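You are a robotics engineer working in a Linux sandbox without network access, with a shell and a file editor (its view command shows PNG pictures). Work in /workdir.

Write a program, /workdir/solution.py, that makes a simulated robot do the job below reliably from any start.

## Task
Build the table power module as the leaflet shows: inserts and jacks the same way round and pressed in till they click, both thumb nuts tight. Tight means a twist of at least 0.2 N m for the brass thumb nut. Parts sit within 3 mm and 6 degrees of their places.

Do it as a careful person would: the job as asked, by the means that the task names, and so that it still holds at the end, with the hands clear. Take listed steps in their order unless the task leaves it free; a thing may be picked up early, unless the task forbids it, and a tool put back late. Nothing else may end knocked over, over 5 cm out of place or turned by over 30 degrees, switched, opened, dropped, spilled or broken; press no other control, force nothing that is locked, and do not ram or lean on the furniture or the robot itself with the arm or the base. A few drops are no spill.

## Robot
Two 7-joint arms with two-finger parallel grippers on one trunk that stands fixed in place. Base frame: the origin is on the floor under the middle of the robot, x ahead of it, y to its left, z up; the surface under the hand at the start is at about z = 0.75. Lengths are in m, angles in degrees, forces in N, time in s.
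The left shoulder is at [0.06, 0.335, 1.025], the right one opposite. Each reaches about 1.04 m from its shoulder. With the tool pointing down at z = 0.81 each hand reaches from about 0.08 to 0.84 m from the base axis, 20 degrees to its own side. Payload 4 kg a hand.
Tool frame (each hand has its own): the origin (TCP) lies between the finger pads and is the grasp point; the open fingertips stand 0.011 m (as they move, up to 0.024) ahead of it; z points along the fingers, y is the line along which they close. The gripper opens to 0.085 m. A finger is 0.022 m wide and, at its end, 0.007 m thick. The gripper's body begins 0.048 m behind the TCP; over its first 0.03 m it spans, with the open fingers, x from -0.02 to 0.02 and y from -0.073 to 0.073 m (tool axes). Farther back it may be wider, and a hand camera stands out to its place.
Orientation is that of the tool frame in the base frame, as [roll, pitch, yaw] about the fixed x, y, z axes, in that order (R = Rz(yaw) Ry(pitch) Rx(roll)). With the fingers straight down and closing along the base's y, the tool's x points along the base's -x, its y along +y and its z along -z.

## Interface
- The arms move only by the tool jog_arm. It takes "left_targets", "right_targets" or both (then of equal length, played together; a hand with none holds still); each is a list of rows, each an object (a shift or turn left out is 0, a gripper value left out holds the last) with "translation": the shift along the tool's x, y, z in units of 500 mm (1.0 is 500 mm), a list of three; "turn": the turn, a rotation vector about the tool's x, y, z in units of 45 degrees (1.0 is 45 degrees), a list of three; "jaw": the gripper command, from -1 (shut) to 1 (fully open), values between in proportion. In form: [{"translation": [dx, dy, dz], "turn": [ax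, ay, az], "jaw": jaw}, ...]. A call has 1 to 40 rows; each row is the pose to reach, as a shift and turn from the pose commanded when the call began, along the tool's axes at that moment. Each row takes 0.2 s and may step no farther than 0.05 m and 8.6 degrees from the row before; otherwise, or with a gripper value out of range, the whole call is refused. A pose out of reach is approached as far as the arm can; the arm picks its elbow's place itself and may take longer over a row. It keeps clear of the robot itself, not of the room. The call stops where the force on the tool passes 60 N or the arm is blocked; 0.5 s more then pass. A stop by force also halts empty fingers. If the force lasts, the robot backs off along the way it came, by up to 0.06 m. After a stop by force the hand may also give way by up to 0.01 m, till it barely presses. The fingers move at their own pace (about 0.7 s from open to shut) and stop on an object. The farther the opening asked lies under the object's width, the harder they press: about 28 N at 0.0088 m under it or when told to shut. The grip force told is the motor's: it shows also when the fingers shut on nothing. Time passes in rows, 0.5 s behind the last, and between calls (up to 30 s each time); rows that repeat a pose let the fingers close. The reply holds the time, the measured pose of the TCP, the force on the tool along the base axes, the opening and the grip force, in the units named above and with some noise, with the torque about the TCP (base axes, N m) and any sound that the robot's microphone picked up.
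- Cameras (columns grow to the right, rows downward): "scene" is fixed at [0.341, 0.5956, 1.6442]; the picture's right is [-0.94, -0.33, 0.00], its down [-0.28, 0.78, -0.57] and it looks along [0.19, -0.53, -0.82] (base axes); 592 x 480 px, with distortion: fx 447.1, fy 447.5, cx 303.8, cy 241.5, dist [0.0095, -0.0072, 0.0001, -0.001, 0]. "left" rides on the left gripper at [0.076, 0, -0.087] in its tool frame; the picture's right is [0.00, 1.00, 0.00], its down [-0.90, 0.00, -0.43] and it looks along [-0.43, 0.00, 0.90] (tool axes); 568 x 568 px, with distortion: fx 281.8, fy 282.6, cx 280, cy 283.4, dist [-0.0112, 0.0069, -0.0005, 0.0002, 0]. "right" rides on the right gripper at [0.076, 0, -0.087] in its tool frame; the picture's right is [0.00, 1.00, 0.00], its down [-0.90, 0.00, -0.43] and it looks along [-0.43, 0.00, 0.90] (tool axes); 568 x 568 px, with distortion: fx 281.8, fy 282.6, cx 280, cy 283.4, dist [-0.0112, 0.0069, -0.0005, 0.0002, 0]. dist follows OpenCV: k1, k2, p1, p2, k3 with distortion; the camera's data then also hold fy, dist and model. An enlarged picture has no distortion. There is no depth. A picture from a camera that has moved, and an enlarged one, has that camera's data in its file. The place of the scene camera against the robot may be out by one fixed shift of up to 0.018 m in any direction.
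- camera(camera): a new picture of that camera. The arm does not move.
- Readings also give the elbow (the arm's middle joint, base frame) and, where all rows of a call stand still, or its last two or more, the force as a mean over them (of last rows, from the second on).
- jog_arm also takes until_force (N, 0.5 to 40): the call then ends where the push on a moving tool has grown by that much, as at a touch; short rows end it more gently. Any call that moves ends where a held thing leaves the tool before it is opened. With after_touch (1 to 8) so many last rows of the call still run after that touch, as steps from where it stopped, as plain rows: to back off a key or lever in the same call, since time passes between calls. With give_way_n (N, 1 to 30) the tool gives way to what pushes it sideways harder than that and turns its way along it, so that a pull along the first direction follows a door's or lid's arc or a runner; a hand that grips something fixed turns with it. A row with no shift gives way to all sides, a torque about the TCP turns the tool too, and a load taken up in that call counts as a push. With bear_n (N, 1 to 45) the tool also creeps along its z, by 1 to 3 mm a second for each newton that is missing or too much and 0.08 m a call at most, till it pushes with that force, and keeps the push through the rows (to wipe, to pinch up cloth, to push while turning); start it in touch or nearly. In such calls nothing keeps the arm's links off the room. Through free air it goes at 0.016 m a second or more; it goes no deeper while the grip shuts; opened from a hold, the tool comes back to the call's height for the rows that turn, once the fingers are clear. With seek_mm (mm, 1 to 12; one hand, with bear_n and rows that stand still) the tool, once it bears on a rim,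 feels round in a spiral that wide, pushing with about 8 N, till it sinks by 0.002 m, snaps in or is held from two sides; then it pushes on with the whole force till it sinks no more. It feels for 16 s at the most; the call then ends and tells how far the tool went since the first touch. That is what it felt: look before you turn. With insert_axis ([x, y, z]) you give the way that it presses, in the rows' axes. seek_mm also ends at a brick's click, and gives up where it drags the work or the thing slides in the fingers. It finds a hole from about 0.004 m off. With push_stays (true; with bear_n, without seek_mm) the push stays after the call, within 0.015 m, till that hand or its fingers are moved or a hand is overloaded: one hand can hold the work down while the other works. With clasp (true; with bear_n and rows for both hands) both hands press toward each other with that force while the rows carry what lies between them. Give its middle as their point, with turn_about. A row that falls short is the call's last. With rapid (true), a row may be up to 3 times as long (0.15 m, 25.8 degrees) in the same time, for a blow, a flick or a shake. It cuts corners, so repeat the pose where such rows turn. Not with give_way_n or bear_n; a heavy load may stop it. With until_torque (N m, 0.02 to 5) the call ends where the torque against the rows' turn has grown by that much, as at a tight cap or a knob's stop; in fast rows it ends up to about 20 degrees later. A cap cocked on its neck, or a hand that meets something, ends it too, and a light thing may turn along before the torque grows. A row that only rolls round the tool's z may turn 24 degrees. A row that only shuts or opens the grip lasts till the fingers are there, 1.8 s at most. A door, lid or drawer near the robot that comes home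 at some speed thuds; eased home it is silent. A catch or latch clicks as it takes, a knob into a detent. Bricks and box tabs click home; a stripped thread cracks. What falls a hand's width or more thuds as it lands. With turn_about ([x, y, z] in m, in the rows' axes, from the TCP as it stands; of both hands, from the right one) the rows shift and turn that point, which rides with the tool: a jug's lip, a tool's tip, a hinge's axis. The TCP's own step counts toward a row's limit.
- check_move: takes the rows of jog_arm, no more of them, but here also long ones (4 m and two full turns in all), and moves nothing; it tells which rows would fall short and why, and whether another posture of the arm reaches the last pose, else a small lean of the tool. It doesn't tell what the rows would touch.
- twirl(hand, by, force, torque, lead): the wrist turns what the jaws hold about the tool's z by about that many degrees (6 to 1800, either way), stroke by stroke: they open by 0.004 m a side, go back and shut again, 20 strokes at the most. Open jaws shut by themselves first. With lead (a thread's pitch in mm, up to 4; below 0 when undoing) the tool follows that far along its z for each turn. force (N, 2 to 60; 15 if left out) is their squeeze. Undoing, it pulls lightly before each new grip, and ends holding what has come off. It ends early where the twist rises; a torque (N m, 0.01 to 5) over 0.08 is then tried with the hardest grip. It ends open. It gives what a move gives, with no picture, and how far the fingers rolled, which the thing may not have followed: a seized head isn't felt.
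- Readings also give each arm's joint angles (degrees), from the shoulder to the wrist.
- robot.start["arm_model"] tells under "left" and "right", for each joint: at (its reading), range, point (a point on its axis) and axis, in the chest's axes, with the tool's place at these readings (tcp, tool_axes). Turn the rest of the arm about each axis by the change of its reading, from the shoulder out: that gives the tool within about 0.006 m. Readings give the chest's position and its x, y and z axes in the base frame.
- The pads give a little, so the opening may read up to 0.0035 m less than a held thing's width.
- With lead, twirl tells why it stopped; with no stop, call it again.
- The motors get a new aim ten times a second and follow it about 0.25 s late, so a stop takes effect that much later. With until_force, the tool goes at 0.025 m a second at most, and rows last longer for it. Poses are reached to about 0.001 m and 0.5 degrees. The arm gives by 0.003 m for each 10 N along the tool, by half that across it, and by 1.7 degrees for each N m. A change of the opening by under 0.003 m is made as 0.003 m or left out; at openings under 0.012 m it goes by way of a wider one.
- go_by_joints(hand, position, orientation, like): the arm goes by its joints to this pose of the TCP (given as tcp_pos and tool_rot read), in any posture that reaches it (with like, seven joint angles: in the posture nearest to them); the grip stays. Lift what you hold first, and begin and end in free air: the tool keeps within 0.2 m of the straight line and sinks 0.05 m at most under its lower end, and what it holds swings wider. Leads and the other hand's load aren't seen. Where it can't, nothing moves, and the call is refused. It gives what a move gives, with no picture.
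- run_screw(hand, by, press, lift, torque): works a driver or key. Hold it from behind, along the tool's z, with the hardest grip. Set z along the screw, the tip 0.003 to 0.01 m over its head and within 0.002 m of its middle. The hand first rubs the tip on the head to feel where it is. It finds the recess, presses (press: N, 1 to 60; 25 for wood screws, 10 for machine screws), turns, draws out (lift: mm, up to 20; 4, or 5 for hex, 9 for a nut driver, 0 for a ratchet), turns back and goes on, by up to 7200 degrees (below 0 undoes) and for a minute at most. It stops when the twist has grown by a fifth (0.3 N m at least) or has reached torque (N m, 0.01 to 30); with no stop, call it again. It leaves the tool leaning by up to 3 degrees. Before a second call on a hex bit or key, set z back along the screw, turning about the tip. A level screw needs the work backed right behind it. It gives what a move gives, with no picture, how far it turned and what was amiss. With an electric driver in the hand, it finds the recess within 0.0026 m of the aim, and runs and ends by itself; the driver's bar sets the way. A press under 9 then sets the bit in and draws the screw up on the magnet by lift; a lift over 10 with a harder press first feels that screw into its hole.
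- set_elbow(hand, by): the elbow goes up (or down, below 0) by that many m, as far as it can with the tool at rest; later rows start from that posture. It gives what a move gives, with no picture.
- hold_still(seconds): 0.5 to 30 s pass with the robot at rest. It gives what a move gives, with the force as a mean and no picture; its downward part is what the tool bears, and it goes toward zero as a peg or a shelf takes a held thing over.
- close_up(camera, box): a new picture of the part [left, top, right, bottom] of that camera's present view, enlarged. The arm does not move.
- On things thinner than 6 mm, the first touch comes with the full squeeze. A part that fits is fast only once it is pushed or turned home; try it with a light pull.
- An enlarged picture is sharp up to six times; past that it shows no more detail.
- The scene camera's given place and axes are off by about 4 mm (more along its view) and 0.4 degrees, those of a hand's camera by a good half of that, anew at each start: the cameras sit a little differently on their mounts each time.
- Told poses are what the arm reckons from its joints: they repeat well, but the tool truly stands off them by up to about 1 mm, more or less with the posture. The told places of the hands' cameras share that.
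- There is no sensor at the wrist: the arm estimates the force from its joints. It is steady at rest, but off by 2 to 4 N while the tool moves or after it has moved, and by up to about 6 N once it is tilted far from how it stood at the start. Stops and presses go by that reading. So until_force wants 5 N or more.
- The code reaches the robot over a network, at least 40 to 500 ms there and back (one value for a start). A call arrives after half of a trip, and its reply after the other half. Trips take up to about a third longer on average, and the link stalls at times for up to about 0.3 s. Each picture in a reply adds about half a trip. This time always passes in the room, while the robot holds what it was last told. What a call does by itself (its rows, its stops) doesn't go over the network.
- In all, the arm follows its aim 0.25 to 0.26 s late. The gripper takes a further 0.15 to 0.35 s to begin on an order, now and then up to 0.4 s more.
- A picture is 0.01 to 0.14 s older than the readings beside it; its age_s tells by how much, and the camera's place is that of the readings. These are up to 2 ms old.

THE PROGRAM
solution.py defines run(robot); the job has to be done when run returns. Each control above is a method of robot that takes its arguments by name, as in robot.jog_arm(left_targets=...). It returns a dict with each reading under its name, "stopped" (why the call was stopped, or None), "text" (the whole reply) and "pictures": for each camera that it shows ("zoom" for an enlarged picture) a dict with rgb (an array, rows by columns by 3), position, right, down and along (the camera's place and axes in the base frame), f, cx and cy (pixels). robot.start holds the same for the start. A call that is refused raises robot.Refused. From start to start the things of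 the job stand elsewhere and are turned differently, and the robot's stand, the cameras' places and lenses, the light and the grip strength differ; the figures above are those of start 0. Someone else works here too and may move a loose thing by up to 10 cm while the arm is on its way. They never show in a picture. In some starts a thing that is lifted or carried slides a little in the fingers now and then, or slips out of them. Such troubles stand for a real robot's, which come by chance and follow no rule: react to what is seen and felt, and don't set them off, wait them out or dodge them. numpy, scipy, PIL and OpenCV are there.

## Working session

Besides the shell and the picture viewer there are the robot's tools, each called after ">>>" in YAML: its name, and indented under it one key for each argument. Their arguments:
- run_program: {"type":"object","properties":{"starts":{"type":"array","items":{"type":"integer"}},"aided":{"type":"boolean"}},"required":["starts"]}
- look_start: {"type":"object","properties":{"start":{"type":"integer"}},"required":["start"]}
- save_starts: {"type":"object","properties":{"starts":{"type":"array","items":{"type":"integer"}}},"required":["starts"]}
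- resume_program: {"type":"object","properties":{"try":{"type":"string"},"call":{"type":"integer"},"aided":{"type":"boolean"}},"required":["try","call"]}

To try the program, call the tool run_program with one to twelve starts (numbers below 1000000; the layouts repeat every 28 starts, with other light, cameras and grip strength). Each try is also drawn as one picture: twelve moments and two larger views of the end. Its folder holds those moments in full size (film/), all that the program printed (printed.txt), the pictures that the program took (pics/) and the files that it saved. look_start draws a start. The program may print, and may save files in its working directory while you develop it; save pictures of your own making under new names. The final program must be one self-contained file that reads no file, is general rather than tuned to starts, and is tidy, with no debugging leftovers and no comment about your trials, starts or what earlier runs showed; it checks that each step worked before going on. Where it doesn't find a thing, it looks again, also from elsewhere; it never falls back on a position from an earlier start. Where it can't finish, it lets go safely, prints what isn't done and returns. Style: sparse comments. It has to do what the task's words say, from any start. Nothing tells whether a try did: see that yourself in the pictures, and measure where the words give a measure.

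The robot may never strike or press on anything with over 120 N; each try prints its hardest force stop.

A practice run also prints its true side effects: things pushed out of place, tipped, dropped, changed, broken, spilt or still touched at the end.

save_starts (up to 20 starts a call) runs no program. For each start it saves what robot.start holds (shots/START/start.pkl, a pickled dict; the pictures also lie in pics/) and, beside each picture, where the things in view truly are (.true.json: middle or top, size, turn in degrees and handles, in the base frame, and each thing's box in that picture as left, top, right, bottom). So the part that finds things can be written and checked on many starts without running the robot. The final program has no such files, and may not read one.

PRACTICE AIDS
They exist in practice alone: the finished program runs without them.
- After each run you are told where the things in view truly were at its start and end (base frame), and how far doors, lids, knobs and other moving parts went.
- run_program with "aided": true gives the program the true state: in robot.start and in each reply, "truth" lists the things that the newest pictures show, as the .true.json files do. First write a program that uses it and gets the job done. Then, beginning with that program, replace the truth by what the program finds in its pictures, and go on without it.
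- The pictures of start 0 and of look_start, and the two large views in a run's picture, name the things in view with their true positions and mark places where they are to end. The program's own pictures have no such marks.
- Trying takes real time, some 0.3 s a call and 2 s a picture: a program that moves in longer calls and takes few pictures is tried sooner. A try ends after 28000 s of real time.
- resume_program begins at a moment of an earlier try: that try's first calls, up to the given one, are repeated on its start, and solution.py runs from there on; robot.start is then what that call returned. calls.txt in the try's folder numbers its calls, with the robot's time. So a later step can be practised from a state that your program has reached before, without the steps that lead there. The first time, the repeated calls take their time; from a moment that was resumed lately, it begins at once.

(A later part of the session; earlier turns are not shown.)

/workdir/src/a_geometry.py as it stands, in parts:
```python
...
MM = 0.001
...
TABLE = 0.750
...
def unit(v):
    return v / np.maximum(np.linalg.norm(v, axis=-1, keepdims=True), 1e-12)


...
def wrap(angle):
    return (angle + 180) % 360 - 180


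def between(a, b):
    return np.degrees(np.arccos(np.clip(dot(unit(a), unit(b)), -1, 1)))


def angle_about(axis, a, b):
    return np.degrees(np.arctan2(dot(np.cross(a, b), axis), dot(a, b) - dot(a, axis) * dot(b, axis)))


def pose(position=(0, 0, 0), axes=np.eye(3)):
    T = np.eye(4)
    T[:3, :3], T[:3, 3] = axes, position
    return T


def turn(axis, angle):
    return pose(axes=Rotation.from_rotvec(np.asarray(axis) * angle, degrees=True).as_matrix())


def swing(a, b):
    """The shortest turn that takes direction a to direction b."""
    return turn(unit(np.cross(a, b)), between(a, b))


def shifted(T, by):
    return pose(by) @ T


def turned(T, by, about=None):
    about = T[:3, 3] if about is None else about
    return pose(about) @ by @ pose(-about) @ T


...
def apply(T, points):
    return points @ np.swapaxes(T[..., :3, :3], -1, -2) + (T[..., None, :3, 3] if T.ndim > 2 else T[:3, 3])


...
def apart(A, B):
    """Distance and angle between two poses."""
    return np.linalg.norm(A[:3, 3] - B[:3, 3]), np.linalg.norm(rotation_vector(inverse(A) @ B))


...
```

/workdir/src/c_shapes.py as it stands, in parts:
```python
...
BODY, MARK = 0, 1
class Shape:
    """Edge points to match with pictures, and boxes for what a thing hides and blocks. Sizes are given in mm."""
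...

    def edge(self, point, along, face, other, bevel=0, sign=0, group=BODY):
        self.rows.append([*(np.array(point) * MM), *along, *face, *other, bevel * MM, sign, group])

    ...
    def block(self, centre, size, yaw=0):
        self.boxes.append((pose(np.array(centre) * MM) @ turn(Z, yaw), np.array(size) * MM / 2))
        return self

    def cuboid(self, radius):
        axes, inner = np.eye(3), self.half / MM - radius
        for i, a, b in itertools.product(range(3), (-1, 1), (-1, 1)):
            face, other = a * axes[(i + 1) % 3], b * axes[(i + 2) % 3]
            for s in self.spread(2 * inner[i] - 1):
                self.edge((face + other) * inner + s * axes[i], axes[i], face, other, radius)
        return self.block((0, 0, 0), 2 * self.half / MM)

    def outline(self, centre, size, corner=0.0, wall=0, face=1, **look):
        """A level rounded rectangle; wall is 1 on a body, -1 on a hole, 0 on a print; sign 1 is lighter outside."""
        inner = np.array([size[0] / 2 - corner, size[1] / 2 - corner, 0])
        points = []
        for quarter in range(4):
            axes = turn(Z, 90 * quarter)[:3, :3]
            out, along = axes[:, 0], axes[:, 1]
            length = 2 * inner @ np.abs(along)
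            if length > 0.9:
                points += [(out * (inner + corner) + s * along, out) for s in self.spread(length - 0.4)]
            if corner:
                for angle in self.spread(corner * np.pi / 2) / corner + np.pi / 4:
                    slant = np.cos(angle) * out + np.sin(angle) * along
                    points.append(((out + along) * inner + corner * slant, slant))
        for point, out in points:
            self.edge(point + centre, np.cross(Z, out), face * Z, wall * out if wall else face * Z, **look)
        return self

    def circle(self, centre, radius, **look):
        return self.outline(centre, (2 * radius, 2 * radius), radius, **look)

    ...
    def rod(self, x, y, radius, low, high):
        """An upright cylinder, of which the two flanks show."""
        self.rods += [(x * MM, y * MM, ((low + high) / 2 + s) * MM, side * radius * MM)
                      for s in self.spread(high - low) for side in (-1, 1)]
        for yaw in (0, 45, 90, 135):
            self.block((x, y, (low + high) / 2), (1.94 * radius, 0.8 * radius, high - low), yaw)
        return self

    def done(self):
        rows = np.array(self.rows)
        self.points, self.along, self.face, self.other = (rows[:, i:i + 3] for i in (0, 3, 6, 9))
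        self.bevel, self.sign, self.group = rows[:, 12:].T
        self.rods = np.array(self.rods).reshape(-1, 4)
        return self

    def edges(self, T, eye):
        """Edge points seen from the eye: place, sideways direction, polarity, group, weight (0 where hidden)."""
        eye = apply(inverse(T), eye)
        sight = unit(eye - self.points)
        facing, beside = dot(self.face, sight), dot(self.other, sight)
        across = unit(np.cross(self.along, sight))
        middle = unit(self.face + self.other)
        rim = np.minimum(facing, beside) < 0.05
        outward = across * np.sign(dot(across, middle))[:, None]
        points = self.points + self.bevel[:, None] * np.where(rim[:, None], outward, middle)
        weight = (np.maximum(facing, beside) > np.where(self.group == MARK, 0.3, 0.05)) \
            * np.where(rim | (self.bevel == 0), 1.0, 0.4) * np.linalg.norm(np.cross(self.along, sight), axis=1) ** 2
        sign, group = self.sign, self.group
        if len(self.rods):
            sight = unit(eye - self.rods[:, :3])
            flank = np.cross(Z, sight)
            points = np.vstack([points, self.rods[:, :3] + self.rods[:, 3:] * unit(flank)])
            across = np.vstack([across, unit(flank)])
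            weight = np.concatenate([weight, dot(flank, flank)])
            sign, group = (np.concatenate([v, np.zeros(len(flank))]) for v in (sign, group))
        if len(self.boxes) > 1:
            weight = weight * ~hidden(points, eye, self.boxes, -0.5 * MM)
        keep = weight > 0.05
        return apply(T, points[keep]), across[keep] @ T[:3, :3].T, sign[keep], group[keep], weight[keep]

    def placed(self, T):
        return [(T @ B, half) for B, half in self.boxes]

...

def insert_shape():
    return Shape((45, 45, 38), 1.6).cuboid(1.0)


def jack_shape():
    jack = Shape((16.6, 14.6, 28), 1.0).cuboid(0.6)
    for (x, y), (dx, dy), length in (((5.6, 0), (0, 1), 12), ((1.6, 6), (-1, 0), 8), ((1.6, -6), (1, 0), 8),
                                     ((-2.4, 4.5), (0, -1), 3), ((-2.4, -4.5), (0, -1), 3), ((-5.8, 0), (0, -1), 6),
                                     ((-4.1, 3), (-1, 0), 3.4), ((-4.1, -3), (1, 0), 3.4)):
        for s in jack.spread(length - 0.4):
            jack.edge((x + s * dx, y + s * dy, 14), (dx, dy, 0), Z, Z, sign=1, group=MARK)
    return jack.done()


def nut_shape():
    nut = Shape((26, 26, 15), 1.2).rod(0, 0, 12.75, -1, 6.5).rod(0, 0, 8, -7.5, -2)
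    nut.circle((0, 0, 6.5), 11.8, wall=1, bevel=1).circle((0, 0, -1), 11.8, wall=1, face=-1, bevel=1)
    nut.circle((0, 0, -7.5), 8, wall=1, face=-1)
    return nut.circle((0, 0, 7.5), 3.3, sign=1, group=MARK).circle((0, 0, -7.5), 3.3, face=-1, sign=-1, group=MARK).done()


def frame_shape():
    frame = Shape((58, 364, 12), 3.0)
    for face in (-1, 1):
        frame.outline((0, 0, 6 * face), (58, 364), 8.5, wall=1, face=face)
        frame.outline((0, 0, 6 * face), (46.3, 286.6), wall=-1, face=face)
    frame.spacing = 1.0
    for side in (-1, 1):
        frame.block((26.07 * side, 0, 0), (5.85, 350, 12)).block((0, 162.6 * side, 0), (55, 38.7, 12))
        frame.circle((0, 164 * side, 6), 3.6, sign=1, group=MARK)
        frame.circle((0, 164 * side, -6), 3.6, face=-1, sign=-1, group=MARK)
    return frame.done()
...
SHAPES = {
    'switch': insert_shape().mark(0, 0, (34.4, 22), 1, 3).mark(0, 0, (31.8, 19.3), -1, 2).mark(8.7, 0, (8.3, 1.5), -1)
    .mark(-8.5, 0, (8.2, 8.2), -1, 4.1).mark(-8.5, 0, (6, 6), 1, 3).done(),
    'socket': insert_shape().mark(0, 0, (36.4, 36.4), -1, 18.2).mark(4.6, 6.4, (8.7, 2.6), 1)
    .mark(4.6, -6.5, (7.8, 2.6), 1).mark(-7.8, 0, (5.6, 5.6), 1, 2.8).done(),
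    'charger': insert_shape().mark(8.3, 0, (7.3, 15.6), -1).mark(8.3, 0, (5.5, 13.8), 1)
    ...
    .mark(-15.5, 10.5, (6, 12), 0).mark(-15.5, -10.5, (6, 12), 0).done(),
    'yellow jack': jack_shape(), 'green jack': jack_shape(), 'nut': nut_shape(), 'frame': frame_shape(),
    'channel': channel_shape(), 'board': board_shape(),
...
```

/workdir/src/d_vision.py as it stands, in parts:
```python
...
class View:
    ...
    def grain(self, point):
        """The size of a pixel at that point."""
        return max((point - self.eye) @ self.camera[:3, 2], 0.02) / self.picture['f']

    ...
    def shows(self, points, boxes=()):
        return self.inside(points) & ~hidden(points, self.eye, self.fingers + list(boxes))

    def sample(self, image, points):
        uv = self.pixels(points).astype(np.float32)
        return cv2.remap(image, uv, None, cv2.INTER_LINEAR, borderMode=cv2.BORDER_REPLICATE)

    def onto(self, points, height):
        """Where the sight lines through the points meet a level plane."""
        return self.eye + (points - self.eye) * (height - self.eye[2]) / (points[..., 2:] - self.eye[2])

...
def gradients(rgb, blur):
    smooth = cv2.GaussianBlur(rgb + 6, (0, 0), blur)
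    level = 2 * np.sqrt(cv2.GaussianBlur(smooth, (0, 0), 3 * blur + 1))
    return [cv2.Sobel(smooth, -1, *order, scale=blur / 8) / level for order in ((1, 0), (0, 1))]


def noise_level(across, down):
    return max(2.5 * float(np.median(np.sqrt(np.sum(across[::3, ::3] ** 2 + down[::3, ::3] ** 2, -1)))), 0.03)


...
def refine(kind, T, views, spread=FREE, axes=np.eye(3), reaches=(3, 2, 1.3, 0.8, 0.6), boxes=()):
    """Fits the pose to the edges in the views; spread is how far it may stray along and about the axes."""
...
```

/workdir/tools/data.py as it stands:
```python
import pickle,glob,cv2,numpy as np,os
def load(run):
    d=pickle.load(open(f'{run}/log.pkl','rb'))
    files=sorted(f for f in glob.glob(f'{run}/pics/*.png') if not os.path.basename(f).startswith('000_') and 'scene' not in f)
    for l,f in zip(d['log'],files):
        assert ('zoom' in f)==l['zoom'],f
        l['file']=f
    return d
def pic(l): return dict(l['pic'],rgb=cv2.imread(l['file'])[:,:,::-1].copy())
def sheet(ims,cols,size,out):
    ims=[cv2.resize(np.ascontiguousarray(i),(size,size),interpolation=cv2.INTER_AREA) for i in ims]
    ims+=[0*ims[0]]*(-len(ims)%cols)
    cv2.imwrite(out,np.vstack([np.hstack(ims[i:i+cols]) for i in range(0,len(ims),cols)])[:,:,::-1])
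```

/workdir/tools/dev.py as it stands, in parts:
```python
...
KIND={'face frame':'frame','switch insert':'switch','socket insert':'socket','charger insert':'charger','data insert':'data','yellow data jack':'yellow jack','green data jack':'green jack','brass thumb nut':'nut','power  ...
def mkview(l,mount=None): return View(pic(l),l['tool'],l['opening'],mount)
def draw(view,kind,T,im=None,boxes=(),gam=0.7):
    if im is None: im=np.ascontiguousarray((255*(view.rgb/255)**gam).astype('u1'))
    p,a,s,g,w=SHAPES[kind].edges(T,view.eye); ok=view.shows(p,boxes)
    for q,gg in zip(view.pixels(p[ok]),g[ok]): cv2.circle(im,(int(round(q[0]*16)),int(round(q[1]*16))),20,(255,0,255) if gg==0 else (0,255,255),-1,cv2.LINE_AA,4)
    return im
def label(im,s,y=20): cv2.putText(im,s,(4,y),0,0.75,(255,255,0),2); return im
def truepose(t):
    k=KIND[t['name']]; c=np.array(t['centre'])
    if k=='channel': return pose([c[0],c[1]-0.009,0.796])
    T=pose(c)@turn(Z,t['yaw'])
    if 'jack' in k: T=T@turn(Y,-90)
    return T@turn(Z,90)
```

View /workdir/view/a.png

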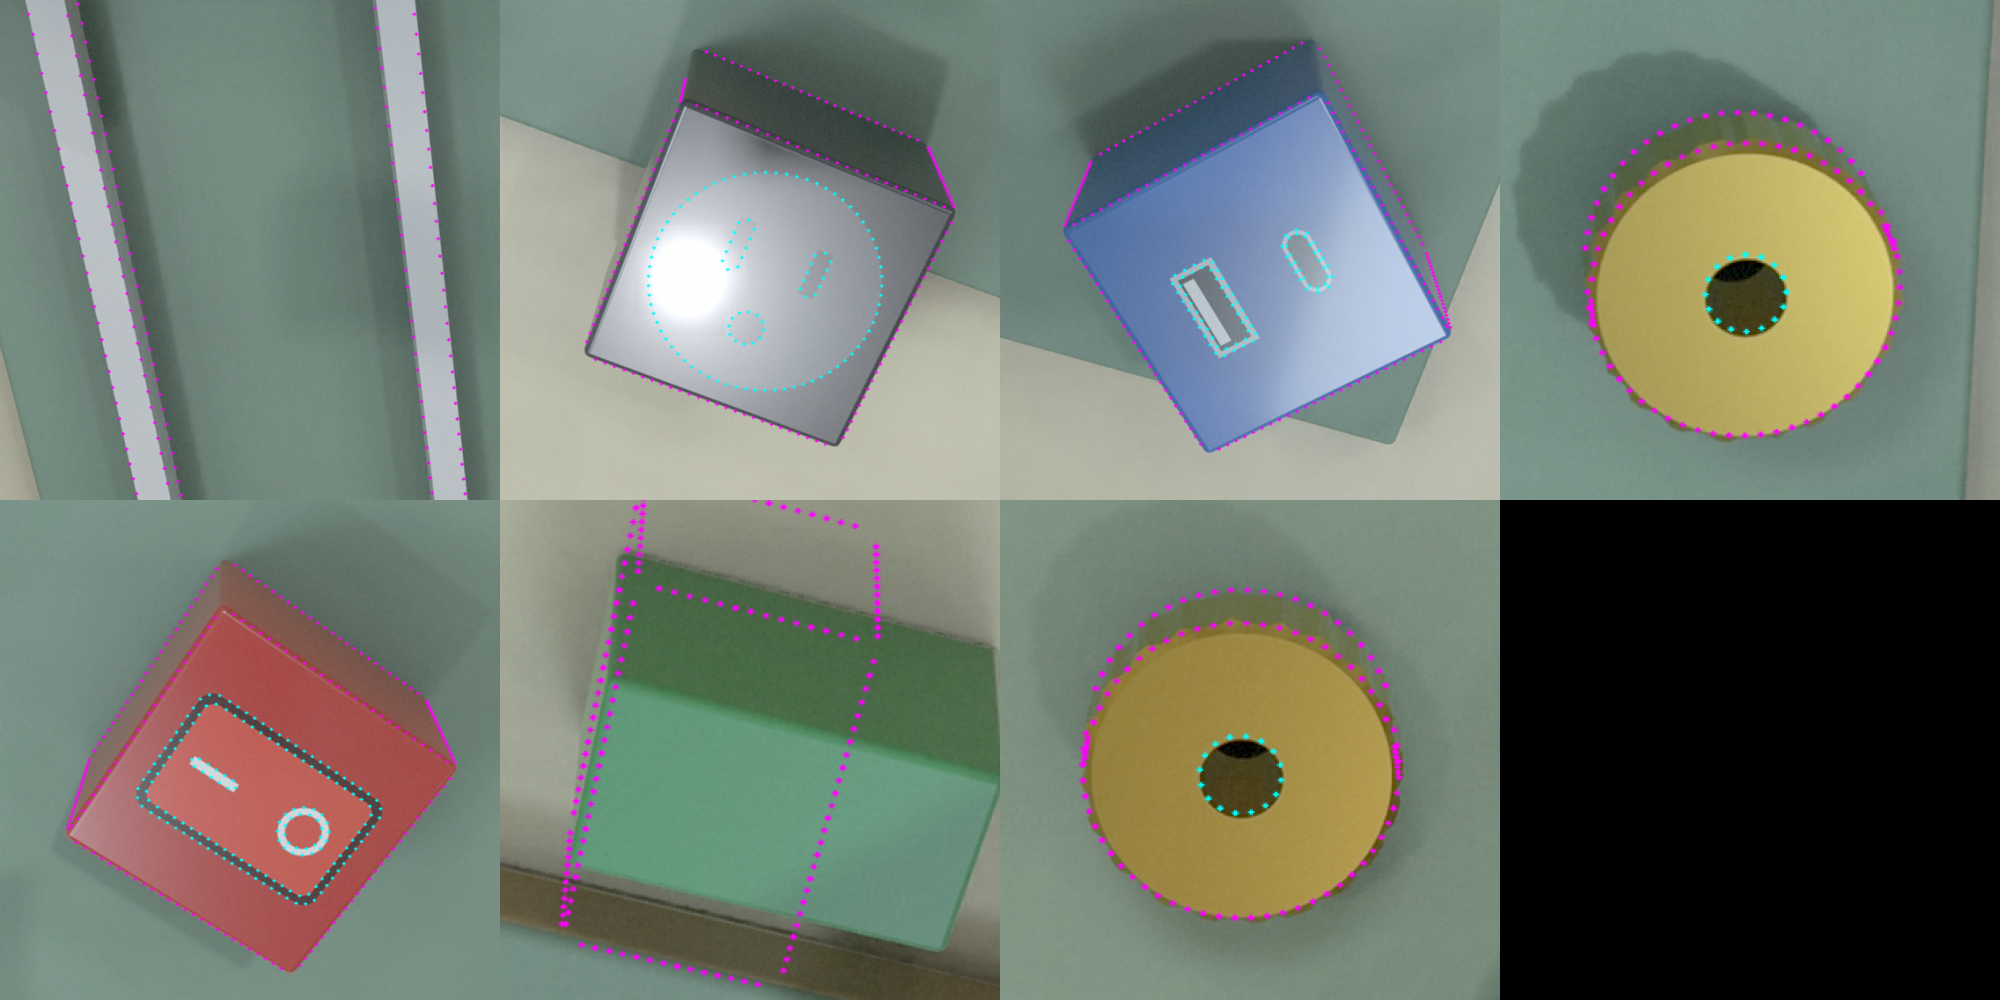

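```bash
cd /workdir && python3 - <<'E'
s=open('src/c_shapes.py').read()
a=s.index("def insert_shape"); b=s.index("BAYS = ")
s=s[:a]+'''def insert_shape():
    return Shape((45, 45, 38), 1.6).cuboid(0.8)


def jack_shape():
    jack = Shape((16.6, 14.6, 28), 1.0).cuboid(0.6)
    port = np.array([(6, 6), (-2, 6), (-2, 3), (-5.4, 3), (-5.4, -3), (-2, -3), (-2, -6), (6, -6)], float)
    for a, b in zip(port, np.roll(port, -1, 0)):
        along = unit(b - a)
        for s in jack.spread(np.linalg.norm(b - a) - 0.4):
            jack.edge((*((a + b) / 2 + s * along), 14), (*along, 0), Z, Z, sign=1, group=MARK)
    return jack.done()


def nut_shape():
    nut = Shape((26, 26, 15), 1.2).rod(0, 0, 12.75, -1.2, 6.7).rod(0, 0, 8, -7.5, -2)
    nut.circle((0, 0, 7.5), 11.85).circle((0, 0, -7.5), 8, wall=1, face=-1)
    nut.circle((0, 0, 6.5), 12.7, wall=1, crease=0).circle((0, 0, -1.2), 12.6, wall=1, face=-1)
    return nut.circle((0, 0, 7.5), 3.3, sign=1, group=MARK).circle((0, 0, -7.5), 3.3, face=-1, sign=1, group=MARK).done()


def frame_shape():
    frame = Shape((58, 364, 12), 3.0).outline((0, 0, 6), (58.2, 364.2), 8.5).outline((0, 0, 6), (46.2, 286.6))
    frame.spacing = 1.0
    for side in (-1, 1):
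        frame.block((26.07 * side, 0, 0), (5.85, 350, 12)).block((0, 162.6 * side, 0), (55, 38.7, 12))
        frame.circle((0, 164 * side, 6), 3.4, sign=1, group=MARK)
    return frame.done()


'''+s[b:]
s=s.replace("bevel=0, sign=0, group=BODY):","bevel=0, crease=1, sign=0, group=BODY):").replace("bevel * MM, sign, group]","bevel * MM, crease, sign, group]")
s=s.replace("face, other, radius)","face, other, radius, 0.4)").replace("self.bevel, self.sign, self.group = ","self.bevel, self.crease, self.sign, self.group = ")
s=s.replace("np.where(rim | (self.bevel == 0), 1.0, 0.4)","np.where(rim, 1.0, self.crease)")
s=s.replace("self.edge(point + centre, np.cross(Z, out), face * Z,","self.edge(point + centre, np.cross(face * Z, out), face * Z,")
open('src/c_shapes.py','w').write(s)
E
cat > src/e_search.py <<'E'


# ---------------------------------------------------------------- finding things

INSERTS = ('switch', 'socket', 'charger', 'data')
JACKS = ('yellow jack', 'green jack')
QUARTERS = [turn(Z, 90 * i) for i in range(4)]
FACES_UP = [np.eye(4), turn(X, 90), turn(Y, 90), turn(X, -90), turn(Y, -90), turn(X, 180)]


def grid(centre, half, cell):
    steps = cell * np.arange(-half, half)
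    return centre + steps[:, None, None] * X + steps[None, :, None] * Y


def flattened(view, points, cell):
    """The picture as it falls on a level grid of points."""
    ratio = cell / view.grain(points.mean((0, 1)))
    return view.sample(cv2.GaussianBlur(view.rgb, (0, 0), 0.4 * ratio) if ratio > 1.2 else view.rgb, points)


def edge_field(view, centre, half, cell, boxes):
    """On a level grid, how clearly an edge passes, with twice its direction as the phase."""
    points = grid(centre, 2 * half, cell / 2)
    gx, gy = gradients(flattened(view, points, cell / 2), 1.2)
    seen = view.shows(points[::2, ::2].reshape(-1, 3), boxes).reshape(2 * half, 2 * half)
    noise = noise_level(gx[::2, ::2][seen][None], gy[::2, ::2][seen][None]) if seen.any() else 1.0
    power = np.sum(gx * gx + gy * gy, -1) + (2 * noise) ** 2
    real, imaginary = (cv2.GaussianBlur(v / power, (0, 0), 1.5)[::2, ::2]
                       for v in (np.sum(gy * gy - gx * gx, -1), np.sum(2 * gx * gy, -1)))
    return (real + 1j * imaginary) * seen, seen


def search(view, kind, poses, centre, radius, cell, boxes=()):
    """The poses, each shifted level by up to radius to where its edges match best; the best match first."""
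    shape = SHAPES[kind]
    half = fft.next_fast_len(int((radius + 1.3 * np.linalg.norm(shape.half)) / cell) + 2)
    field = fft.fft2(edge_field(view, centre, half, cell, boxes)[0].astype(np.complex64))
    steps = np.arange(-int(radius / cell), int(radius / cell) + 1)
    allowed = np.hypot(steps[:, None], steps) * cell <= radius
    matches = []
    for T in poses:
        points, across, _, _, weight = shape.edges(T, view.eye)
        flat = view.onto(points, centre[2])
        along = view.onto(points + 1e-4 * np.cross(across, unit(points - view.eye)), centre[2]) - flat
        cells = np.round((flat - centre)[:, :2] / cell).astype(int) + half
        template = np.zeros(field.shape, np.complex64)
        np.add.at(template, tuple(cells.T % (2 * half)), -weight * np.exp(2j * np.arctan2(along[:, 1], along[:, 0])))
        score = fft.ifft2(field * np.conj(fft.fft2(template))).real[np.ix_(steps, steps)] * allowed
        i, j = np.unravel_index(score.argmax(), score.shape)
        moved = view.onto(view.onto(T[:3, 3], centre[2]) + cell * np.array([steps[i], steps[j], 0]), T[2, 3])
        matches.append((score[i, j] - 0.15 * weight.sum(), pose(moved, T[:3, :3])))
    return [T for _, T in sorted(matches, key=lambda m: -m[0])]


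def attitudes(kind, stage):
    """Ways that a part may lie: first flat on a face, then leaning a little, then anyhow."""
    if kind == 'nut':
        rings = ((0, 90, 180), (18, 36, 54, 72), (108, 126, 144, 162))[stage]
        return [turn(Z, yaw) @ turn(Y, tilt) for tilt in rings
                for yaw in np.linspace(0, 360, 1 + int(22 * np.sin(np.radians(tilt))), endpoint=False)]
    if stage == 2:
        return [pose(axes=R) for R in Rotation.random(900, random_state=0).as_matrix()]
    faces, span = (FACES_UP[:3], 180) if kind in JACKS else (FACES_UP[:2], 360)
    leans = [turn(turn(Z, a)[:3, 0], 22 if kind in JACKS else 15) for a in range(0, 360, 60)] if stage else [np.eye(4)]
    return [lean @ turn(Z, yaw) @ face for lean in leans for face in faces for yaw in range(0, span, 10)]


def look_alikes(kind, T):
    """Poses in which the part has about the same outline."""
    if kind == 'nut':
        return [T, T @ turn(X, 180)]
    return [T @ flip @ quarter for flip in (np.eye(4), turn(X, 180)) for quarter in QUARTERS]


def tilt(T):
    """By how much the nearest face is out of level."""
    return np.degrees(np.arccos(min(np.abs(T[2, :3]).max(), 1)))


def levelled(T):
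    axis = np.abs(T[2, :3]).argmax()
    return turned(T, swing(T[:3, axis] * np.sign(T[2, axis]), Z))


def skin(kind, T):
    """Points along the edges of a part."""
    shape = SHAPES[kind]
    return apply(T, shape.points + shape.bevel[:, None] * (shape.face + shape.other))


def gap_below(points, boxes):
    """How far the points could sink before one of them meets the table or a box."""
    gap = points[:, 2] - TABLE
    for B, half in boxes:
        local = (points - B[:3, 3]) @ B[:3, :3]
        way = -B[2, :3] + 1e-9
        near, far = ((-np.sign(way) * half - local) / way).max(1), ((np.sign(way) * half - local) / way).min(1)
        gap = np.where((near < far) & (near > -0.012), np.minimum(gap, near), gap)
    return gap.min()


def rested(fit, views, boxes):
    """A picture tells distance poorly: move the part along the line of sight until it rests on something."""
    kind, T = fit.kind, fit.pose
    eye = views[-1].eye

    def lowered(T):
        for _ in range(3):
            T = pose(eye + (T[:3, 3] - eye) * (1 + gap_below(skin(kind, T), boxes) / (eye[2] - T[2, 3])), T[:3, :3])
        return T

    options = []
    for start, spread, bonus in ((levelled(T), LEVEL, 1.08), (T, (0.02, 0.02, 1e-6, 30, 30, 30), 1.0)):
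        if apart(start, T)[1] < 12:
            for _ in range(2):
                option = refine(kind, lowered(start), views, spread, reaches=(1.3, 0.8, 0.6), boxes=boxes)
                start = option.pose
            if apart(option.pose, T)[0] < 0.06 * np.linalg.norm(eye - T[:3, 3]):
                options.append((option.evidence * bonus, option))
    best = max(options, key=lambda o: o[0], default=(0, fit))[1]
    return best if best.evidence > 0.75 * fit.evidence else fit


def polish(kind, T, views, boxes):
    """The best resting pose near T, whichever way round the part is."""
    T = refine(kind, T, views, boxes=boxes).pose
    fits = [refine(kind, V, views, reaches=(1.3, 0.8, 0.6), boxes=boxes) for V in look_alikes(kind, T)]
    fits.sort(key=lambda f: -f.evidence)
    fit = max((rested(f, views, boxes) for f in fits[:2]), key=lambda f: f.evidence)
    return max((Fit(kind, V, views, boxes) for V in look_alikes(kind, fit.pose)), key=lambda f: f.evidence)


def locate(kind, views, point, boxes, radius=0.022):
    """Searches the last view around the point for a part; the best fit, which may be a poor one."""
    view, shape, best = views[-1], SHAPES[kind], None
    floor = 1 - gap_below(np.array([[point[0], point[1], 1.0]]), boxes)
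    centre = view.onto(point, floor + 1.6 * shape.half.min())
    for stage in range(3):
        poses = [pose(view.onto(centre, floor + np.abs(A[2, :3]) @ shape.half), A[:3, :3]) for A in attitudes(kind, stage)]
        matches = search(view, kind, poses, centre, radius, (1.1 if kind in INSERTS else 0.8) * MM, boxes)
        rough = max((refine(kind, T, views, reaches=(3, 2, 1.3, 0.8), boxes=boxes) for T in matches[:6]),
                    key=lambda f: f.evidence)
        fit = polish(kind, rough.pose, views, boxes)
        best = fit if best is None or fit.evidence > best.evidence else best
        if best.body > 0.8 and (best.seen[MARK] < 10 or best.mark > 0.7):
            break
    return best
E
cat > /tmp/t4.py <<'E'
exec(open('/workdir/tools/dev.py').read())
M=pickle.load(open('/tmp/mounts.pkl','rb'))
ims=[];n=0;t0=time.time();rng=np.random.default_rng(0)
for r in sorted(glob.glob(sys.argv[1])):
    d=load(r); C=truepose([t for t in d['truth'] if 'channel' in t['name']][0]); B=shifted(C,[-0.01,0,-0.042])
    boxes=SHAPES['channel'].placed(C)+SHAPES['board'].placed(B)
    for l in d['log']:
        t=l['thing']
        if l['tag'] in sys.argv[2].split(',') and t['name'] in KIND and 'frame' not in t['name']:
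            k=KIND[t['name']]; v=mkview(l,M[r,l['arm']]); T=truepose(t); t1=time.time()
            f=locate(k,[v],T[:3,3]+rng.normal(size=3)*[.005,.005,0],boxes); n+=1
            e=(f.pose-T)[:3,3]/MM; ti=between(f.pose[:3,2],Z)
            dy=wrap(angle_about(Z,T[:3,0],f.pose[:3,0])) if k in INSERTS else (wrap(angle_about(Z,T[:3,2],f.pose[:3,2])) if k in JACKS else 0)
            bad=np.abs(e).max()>2.6 or abs(ti-t['tilt'])>3 or abs(dy)>4 or f.body<0.7
            if bad:
                print(len(ims),r[-3:],l['tag'],k,e,'tilt %.0f/%.0f dy %.0f body %.2f mark %.2f ev %.0f'%(ti,t['tilt'],dy,f.body,f.mark,f.evidence),f.seen,round(time.time()-t1,1))
                ims.append(label(draw(v,k,f.pose,boxes=boxes),str(len(ims))))
print(n,(time.time()-t0)/n)
if ims: sheet(ims[:20],5,400,'view/a.png')
E
python3 /tmp/t4.py 'runs/014_*' near,far
```

```text
0 112 far socket [ 2.03  6.27 -6.93] tilt 15/0 dy -1 body 0.88 mark 0.94 ev 172 [165.61 172.05] 1.5
1 112 far yellow jack [ 1.17 -0.42  0.3 ] tilt 90/90 dy 152 body 0.91 mark 0.00 ev 48 [94.28  0.  ] 0.6
2 112 far green jack [ 1.56 -0.46  0.3 ] tilt 90/90 dy -176 body 0.91 mark 0.00 ev 45 [89.75  0.  ] 0.6
3 112 near socket [ 2.03 -0.53  1.  ] tilt 9/13 dy 2 body 0.84 mark 0.95 ev 154 [138.63 169.08] 0.6
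4 112 near charger [ 0.09  0.49 -0.  ] tilt 0/0 dy -0 body 0.65 mark 0.99 ev 120 [196.56 121.45] 2.5
5 112 near green jack [ 1.16 -0.35  0.3 ] tilt 90/90 dy 4 body 0.88 mark 0.97 ev 57 [86.32 27.33] 0.4
6 112 near green jack [ 1.02 -0.03  0.3 ] tilt 90/90 dy 4 body 0.90 mark 0.00 ev 42 [84.02  0.  ] 0.6
7 112 near yellow jack [ 0.66 -0.7   0.3 ] tilt 90/90 dy -28 body 0.96 mark 0.00 ev 49 [87.88  0.  ] 0.4
8 112 near yellow jack [ 0.72 -1.08  0.3 ] tilt 90/90 dy -28 body 0.96 mark 0.00 ev 53 [94.45  0.  ] 0.5
9 113 far nut [ 0.21 -0.13  0.5 ] tilt 0/0 dy 0 body 0.69 mark 0.97 ev 54 [150.58  18.35] 1.1
10 113 far green jack [0.95 1.36 0.3 ] tilt 90/90 dy 6 body 0.90 mark 0.00 ev 45 [89.87  0.  ] 0.4
11 113 far nut [-1.08  7.16 10.94] tilt 105/49 dy 0 body 0.53 mark 0.00 ev 15 [120.06   0.  ] 1.0
12 113 near green jack [0.77 0.9  0.3 ] tilt 90/90 dy 6 body 0.93 mark 0.00 ev 40 [75.54  0.  ] 0.4
13 113 near green jack [0.46 1.3  0.3 ] tilt 90/90 dy 6 body 0.79 mark 0.98 ev 49 [86.6  27.16] 1.7
14 113 near nut [ 0.18 -1.99 -0.19] tilt 37/49 dy 0 body 0.62 mark 0.11 ev 26 [142.63  17.19] 1.1
15 115 far nut [2.58 0.22 2.92] tilt 104/34 dy 0 body 0.66 mark 0.10 ev 26 [114.94  12.85] 1.0
16 115 far yellow jack [-2.06  1.01 -2.98] tilt 91/90 dy -0 body 0.99 mark 0.00 ev 42 [70.95  0.  ] 0.8
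17 115 far green jack [-1.31  1.02  0.3 ] tilt 90/90 dy 5 body 0.90 mark 0.00 ev 46 [92.65  0.  ] 0.9
18 115 far nut [-3.57  3.05  3.53] tilt 31/0 dy 0 body 0.74 mark 1.00 ev 62 [150.14  18.45] 0.8
19 115 near yellow jack [-0.69  1.01  0.3 ] tilt 90/90 dy 180 body 0.98 mark 0.00 ev 49 [84.41  0.  ] 0.4
20 115 near data [0.67 0.87 0.92] tilt 19/15 dy 1 body 0.95 mark 0.91 ev 197 [179.68 194.69] 0.5
21 115 near green jack [-0.18  0.84  0.3 ] tilt 90/90 dy 5 body 0.93 mark 0.98 ev 56 [74.69 28.22] 0.4
22 115 near green jack [-0.15  0.61  0.3 ] tilt 90/90 dy 5 body 0.93 mark 0.96 ev 61 [86.57 27.09] 0.5
23 117 far nut [2.87 1.69 0.5 ] tilt 0/0 dy 0 body 0.67 mark 0.99 ev 48 [139.06  16.67] 1.1
24 117 far yellow jack [ 1.5  -0.52  0.3 ] tilt 90/90 dy 10 body 0.97 mark 0.00 ev 51 [89.39  0.  ] 0.4
25 117 far green jack [ 2.27 -1.21  0.14] tilt 108/108 dy -151 body 0.91 mark 0.00 ev 45 [88.47  0.  ] 0.4
26 117 far nut [ 0.95 -1.12  2.59] tilt 4/0 dy 0 body 0.77 mark 0.98 ev 70 [158.02  19.15] 1.0
27 117 near socket [ 1.48  0.72 -0.  ] tilt 0/0 dy -0 body 0.59 mark 0.95 ev 126 [196.49 161.15] 2.5
28 117 near socket [ 1.47  1.34 -0.  ] tilt 0/0 dy -0 body 0.62 mark 0.86 ev 117 [196.37 160.48] 3.1
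29 117 near charger [ 0.96  1.65 -0.  ] tilt 0/0 dy 0 body 0.69 mark 0.99 ev 127 [196.72 119.49] 2.4
30 117 near nut [0.48 1.5  1.11] tilt 7/0 dy 0 body 0.67 mark 0.98 ev 53 [155.9   19.04] 1.3
31 117 near green jack [ 1.25 -1.13 -0.3 ] tilt 108/108 dy -151 body 0.91 mark 0.00 ev 48 [94.23  0.  ] 0.4
32 117 near green jack [ 0.86 -1.05 -0.28] tilt 72/108 dy 29 body 0.94 mark 0.00 ev 45 [83.29  0.  ] 0.9
33 117 near yellow jack [ 0.75 -0.27  0.3 ] tilt 90/90 dy -170 body 0.97 mark 0.00 ev 49 [85.82  0.  ] 0.6
34 117 near yellow jack [0.67 0.   0.3 ] tilt 90/90 dy 10 body 0.99 mark 0.00 ev 50 [84.12  0.  ] 0.4
35 119 far nut [ 2.28 -0.55  7.85] tilt 115/48 dy 0 body 0.65 mark 0.11 ev 25 [114.92  12.67] 1.1
36 119 far yellow jack [0.78 0.38 0.3 ] tilt 90/90 dy -179 body 0.84 mark 0.00 ev 41 [93.79  0.  ] 0.5
37 119 far green jack [0.49 0.92 0.3 ] tilt 90/90 dy 179 body 0.78 mark 0.00 ev 34 [89.73  0.  ] 1.9
38 119 far nut [0.31 0.05 1.14] tilt 7/0 dy 0 body 0.83 mark 0.99 ev 79 [158.17  19.17] 0.5
39 119 near nut [ 0.32 -1.58  4.98] tilt 90/48 dy 0 body 0.62 mark 0.34 ev 22 [101.71  10.52] 1.3
40 119 near green jack [ -2.69   8.1  -10.26] tilt 93/90 dy -1 body 0.94 mark 0.81 ev 34 [56.77  8.97] 0.5
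41 126 far nut [ 1.36 -5.29 26.34] tilt 85/90 dy 0 body 0.59 mark 0.00 ev 19 [97.99  0.  ] 1.5
42 126 far yellow jack [-0.52 -0.47  0.3 ] tilt 90/90 dy -9 body 0.96 mark 0.90 ev 57 [78.47 27.01] 0.4
43 126 far green jack [-1.72 -0.47  0.86] tilt 90/90 dy -90 body 0.85 mark 0.00 ev 43 [93.75  0.  ] 0.4
44 126 near yellow jack [ 0.59 -0.65  0.3 ] tilt 90/90 dy -9 body 0.97 mark 0.00 ev 49 [85.84  0.  ] 0.5
45 126 near yellow jack [ 0.83 -0.53  0.3 ] tilt 90/90 dy -9 body 0.98 mark 0.00 ev 50 [86.69  0.  ] 0.5
46 126 near nut [ 3.62 -6.81 21.89] tilt 86/90 dy 0 body 0.58 mark 0.00 ev 18 [98.05  0.  ] 1.2
47 126 near green jack [-1.23 -1.23  0.3 ] tilt 90/90 dy 90 body 0.95 mark 0.00 ev 50 [91.77  0.  ] 0.4
48 126 near green jack [-1.62 -0.6   0.3 ] tilt 90/90 dy -90 body 0.99 mark 0.00 ev 51 [86.44  0.  ] 0.4
132 0.906311678163933
```

```bash
cd /workdir && cat > /tmp/t5.py <<'E'
exec(open('/workdir/tools/dev.py').read())
ims=[]
for r in sorted(glob.glob('runs/014_*')):
    d=load(r)
    for l in d['log']:
        if l['tag'] in('far','near') and 'nut' in l['thing']['name']:
            im=pic(l)['rgb']; im=im[174:394,174:394] if l['tag']=='far' else im[90:478,90:478]
            s=cv2.GaussianBlur(im.astype('f4'),(0,0),1.2)+4
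            y=np.log(np.sqrt(s[...,0]*s[...,1])/s[...,2])
            ims+=[im,np.dstack([np.clip(y*200,0,255).astype('u1')]*3)]
sheet(ims,8,200,'view/a.png')
E
python3 /tmp/t5.py
```

```text
(no output)
```

View /workdir/view/a.png

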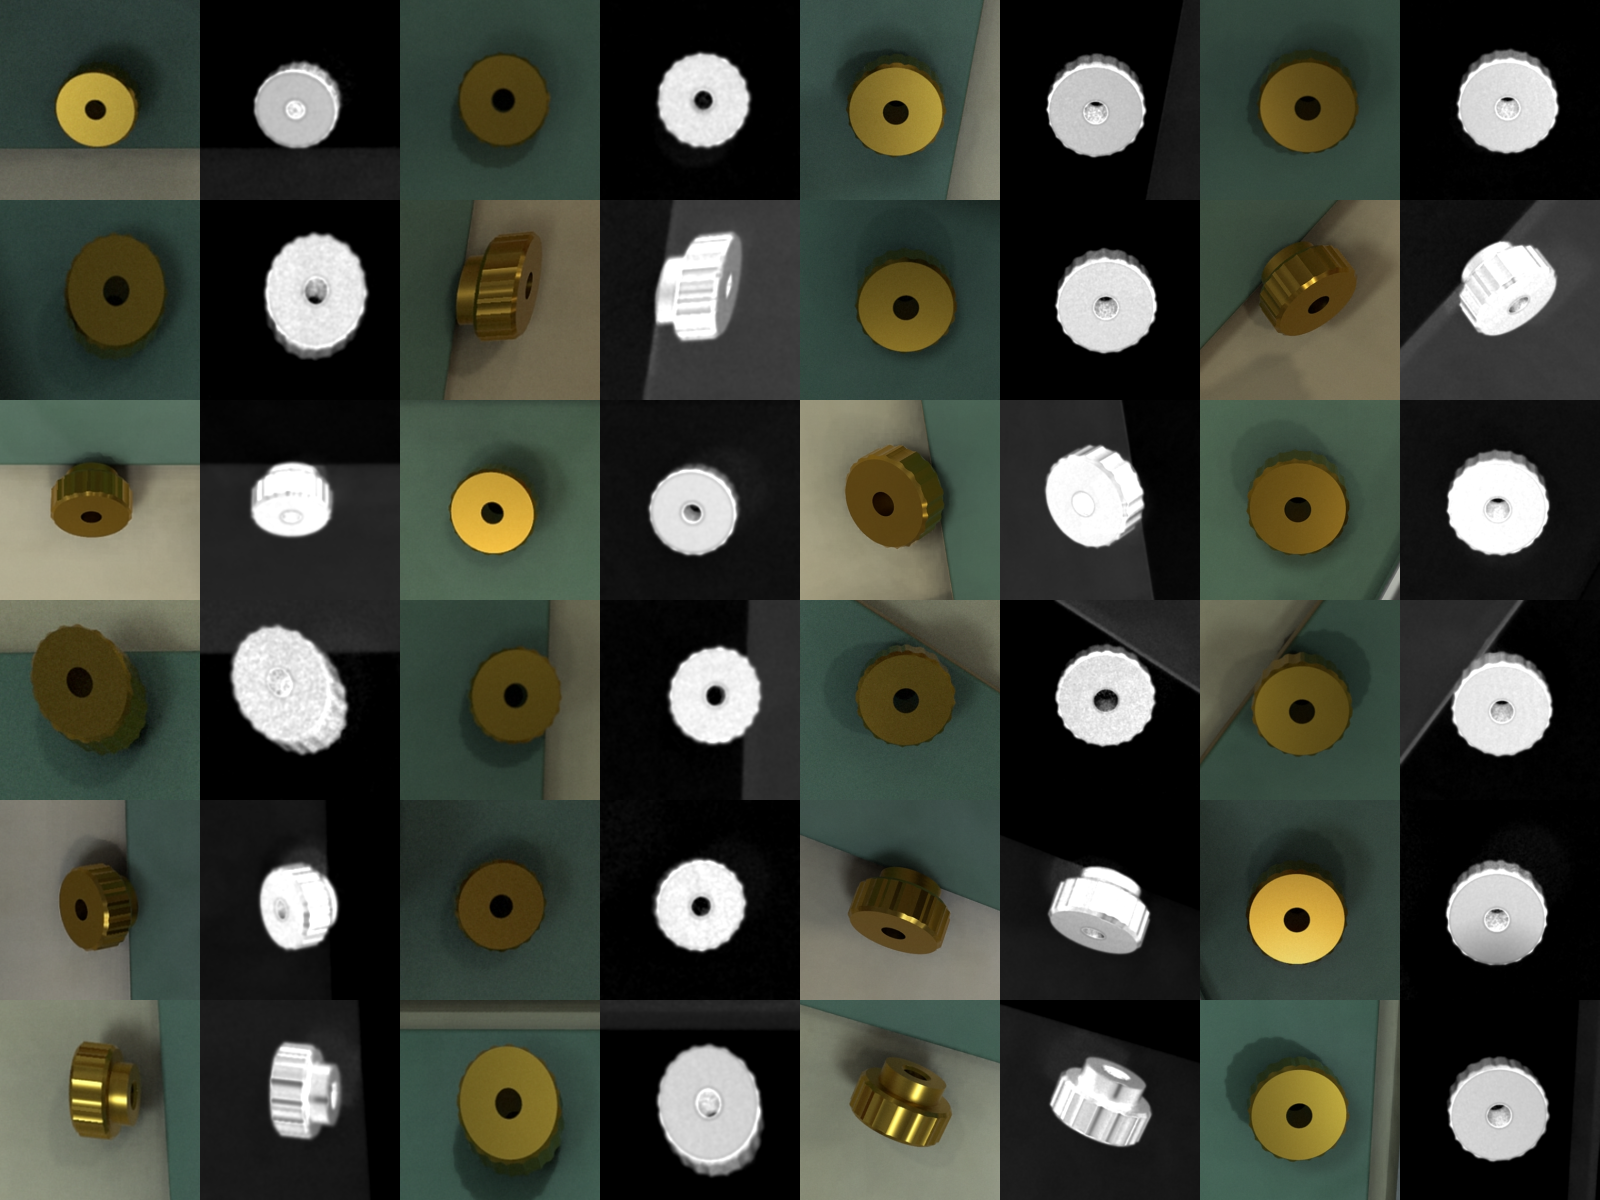

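```bash
cd /workdir && cat > /tmp/t6.py <<'E'
exec(open('/workdir/tools/dev.py').read())
from collections import defaultdict
M=pickle.load(open('/tmp/mounts.pkl','rb'))
acc=defaultdict(list)
def chroma(rgb):
    l=np.log(rgb+3); return np.stack([l[...,0]-l[...,1],l[...,2]-l[...,1]],-1)
for r in sorted(glob.glob('runs/014_*')):
    d=load(r); C=truepose([t for t in d['truth'] if 'channel' in t['name']][0]); B=shifted(C,[-0.01,0,-0.038])
    for arm in('left','right'):
        L=[l for l in d['log'] if l['arm']==arm]; v=mkview(L[0],M[r,arm])
        G=grid(B[:3,3],120,0.004); ok=v.shows(G.reshape(-1,3)).reshape(G.shape[:2]); rel=np.abs(G-B[:3,3])
        im=flattened(v,G,0.004); ch=chroma(im)
        bd=ok&(rel[...,0]<0.15)&(rel[...,1]<0.39)&(rel[...,1]>0.2); tb=ok&(G[...,0]<B[0,3]+0.15)&(G[...,0]>B[0,3]-0.3)&((rel[...,0]>0.16)|(rel[...,1]>0.41))&(rel[...,1]<0.46)
        b=np.median(ch[bd],0); print(r[-3:],arm[0],b,np.median(im[bd],0).round(),np.median(ch[tb],0)-b,np.median(im[tb],0).round())
        acc['board'].append(ch[bd]-b); acc['table'].append(ch[tb]-b)
        for l in L:
            t=l['thing']
            if l['tag'] in('far','near') and t['name'] in KIND and 'frame' not in t['name']:
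                k=KIND[t['name']]; v=mkview(l,M[r,arm]); T=truepose(t); h=SHAPES[k].half.min()*0.75
                P=v.onto(T[:3,3],T[2,3])+np.random.default_rng(0).uniform(-h,h,(20,20,3))*0.8
                acc[k].append((chroma(v.sample(cv2.GaussianBlur(v.rgb,(0,0),2),P))-b).reshape(-1,2))
im=np.zeros((700,700,3),'u1'); col=dict(board=(0,120,0),table=(200,170,120),switch=(255,0,0),socket=(120,120,120),charger=(60,60,255),data=(255,255,255),nut=(255,140,0)); col['yellow jack']=(255,255,0); col['green jack']=(0,255,0)
for k,a in acc.items():
    a=np.vstack(a); print(k,np.percentile(a,[2,20,50,80,98],axis=0).T)
    a=a[np.random.default_rng(0).permutation(len(a))[:4000]]
    u=np.clip((a*200+[200,380]).astype(int),0,699); im[u[:,1],u[:,0]]=col[k]
for i in range(-4,5):
    cv2.putText(im,str(i/2),(200+100*i,690),0,0.4,(255,255,255)); cv2.putText(im,str(i/2),(0,380+100*i),0,0.4,(255,255,255))
cv2.imwrite('view/a.png',im[:,:,::-1])
E
python3 /tmp/t6.py
```

```text
112 l [-0.3 -0.1] [59. 81. 73.] [ 0.3  -0.04] [137. 135. 115.]
112 r [-0.29 -0.15] [54. 73. 63.] [ 0.31 -0.03] [119. 117.  97.]
113 l [-0.32 -0.11] [56. 78. 71.] [ 0.3  -0.04] [125. 128. 110.]
113 r [-0.23 -0.19] [61. 78. 63.] [ 0.3  -0.02] [142. 132. 105.]
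115 l [-0.25 -0.15] [ 77. 101.  86.] [ 0.29 -0.03] [167. 164. 138.]
115 r [-0.25 -0.22] [76. 98. 78.] [ 0.29 -0.  ] [167. 159. 127.]
117 l [-0.3  -0.14] [ 74. 100.  86.] [ 0.3  -0.02] [157. 157. 131.]
117 r [-0.29 -0.17] [66. 89. 75.] [0.29 0.  ] [144. 144. 121.]
119 l [-0.26 -0.1 ] [58. 77. 69.] [ 0.3  -0.03] [144. 137. 115.]
119 r [-0.26 -0.13] [46. 61. 53.] [ 0.32 -0.02] [123. 116.  99.]
126 l [-0.3  -0.12] [ 80. 110.  97.] [ 0.3  -0.03] [181. 180. 151.]
126 r [-0.32 -0.14] [ 73. 102.  88.] [ 0.3  -0.01] [161. 165. 141.]
board [[-0.04 -0.01  0.    0.02  0.24]
 [-0.04 -0.01  0.    0.02  0.25]]
table [[ 0.25  0.29  0.3   0.31  0.33]
 [-0.09 -0.06 -0.03 -0.    0.15]]
switch [[ 0.3   1.09  1.42  1.55  1.7 ]
 [-0.12 -0.03  0.06  0.15  0.2 ]]
socket [[0.15 0.19 0.2  0.23 0.27]
 [0.12 0.19 0.23 0.25 0.28]]
charger [[-0.71 -0.24 -0.    0.14  0.25]
 [ 0.17  0.35  0.6   0.78  0.89]]
nut [[ 0.19  0.45  0.49  0.53  0.7 ]
 [-1.33 -1.01 -0.91 -0.8  -0.03]]
data [[ 0.17  0.22  0.23  0.24  0.36]
 [-0.46  0.17  0.19  0.2   0.24]]
yellow jack [[ 0.39  0.41  0.43  0.44  0.49]
 [-1.47 -1.23 -1.03 -0.9  -0.65]]
green jack [[-0.79 -0.63 -0.49 -0.38 -0.24]
 [-0.47 -0.41 -0.35 -0.25 -0.1 ]]
```

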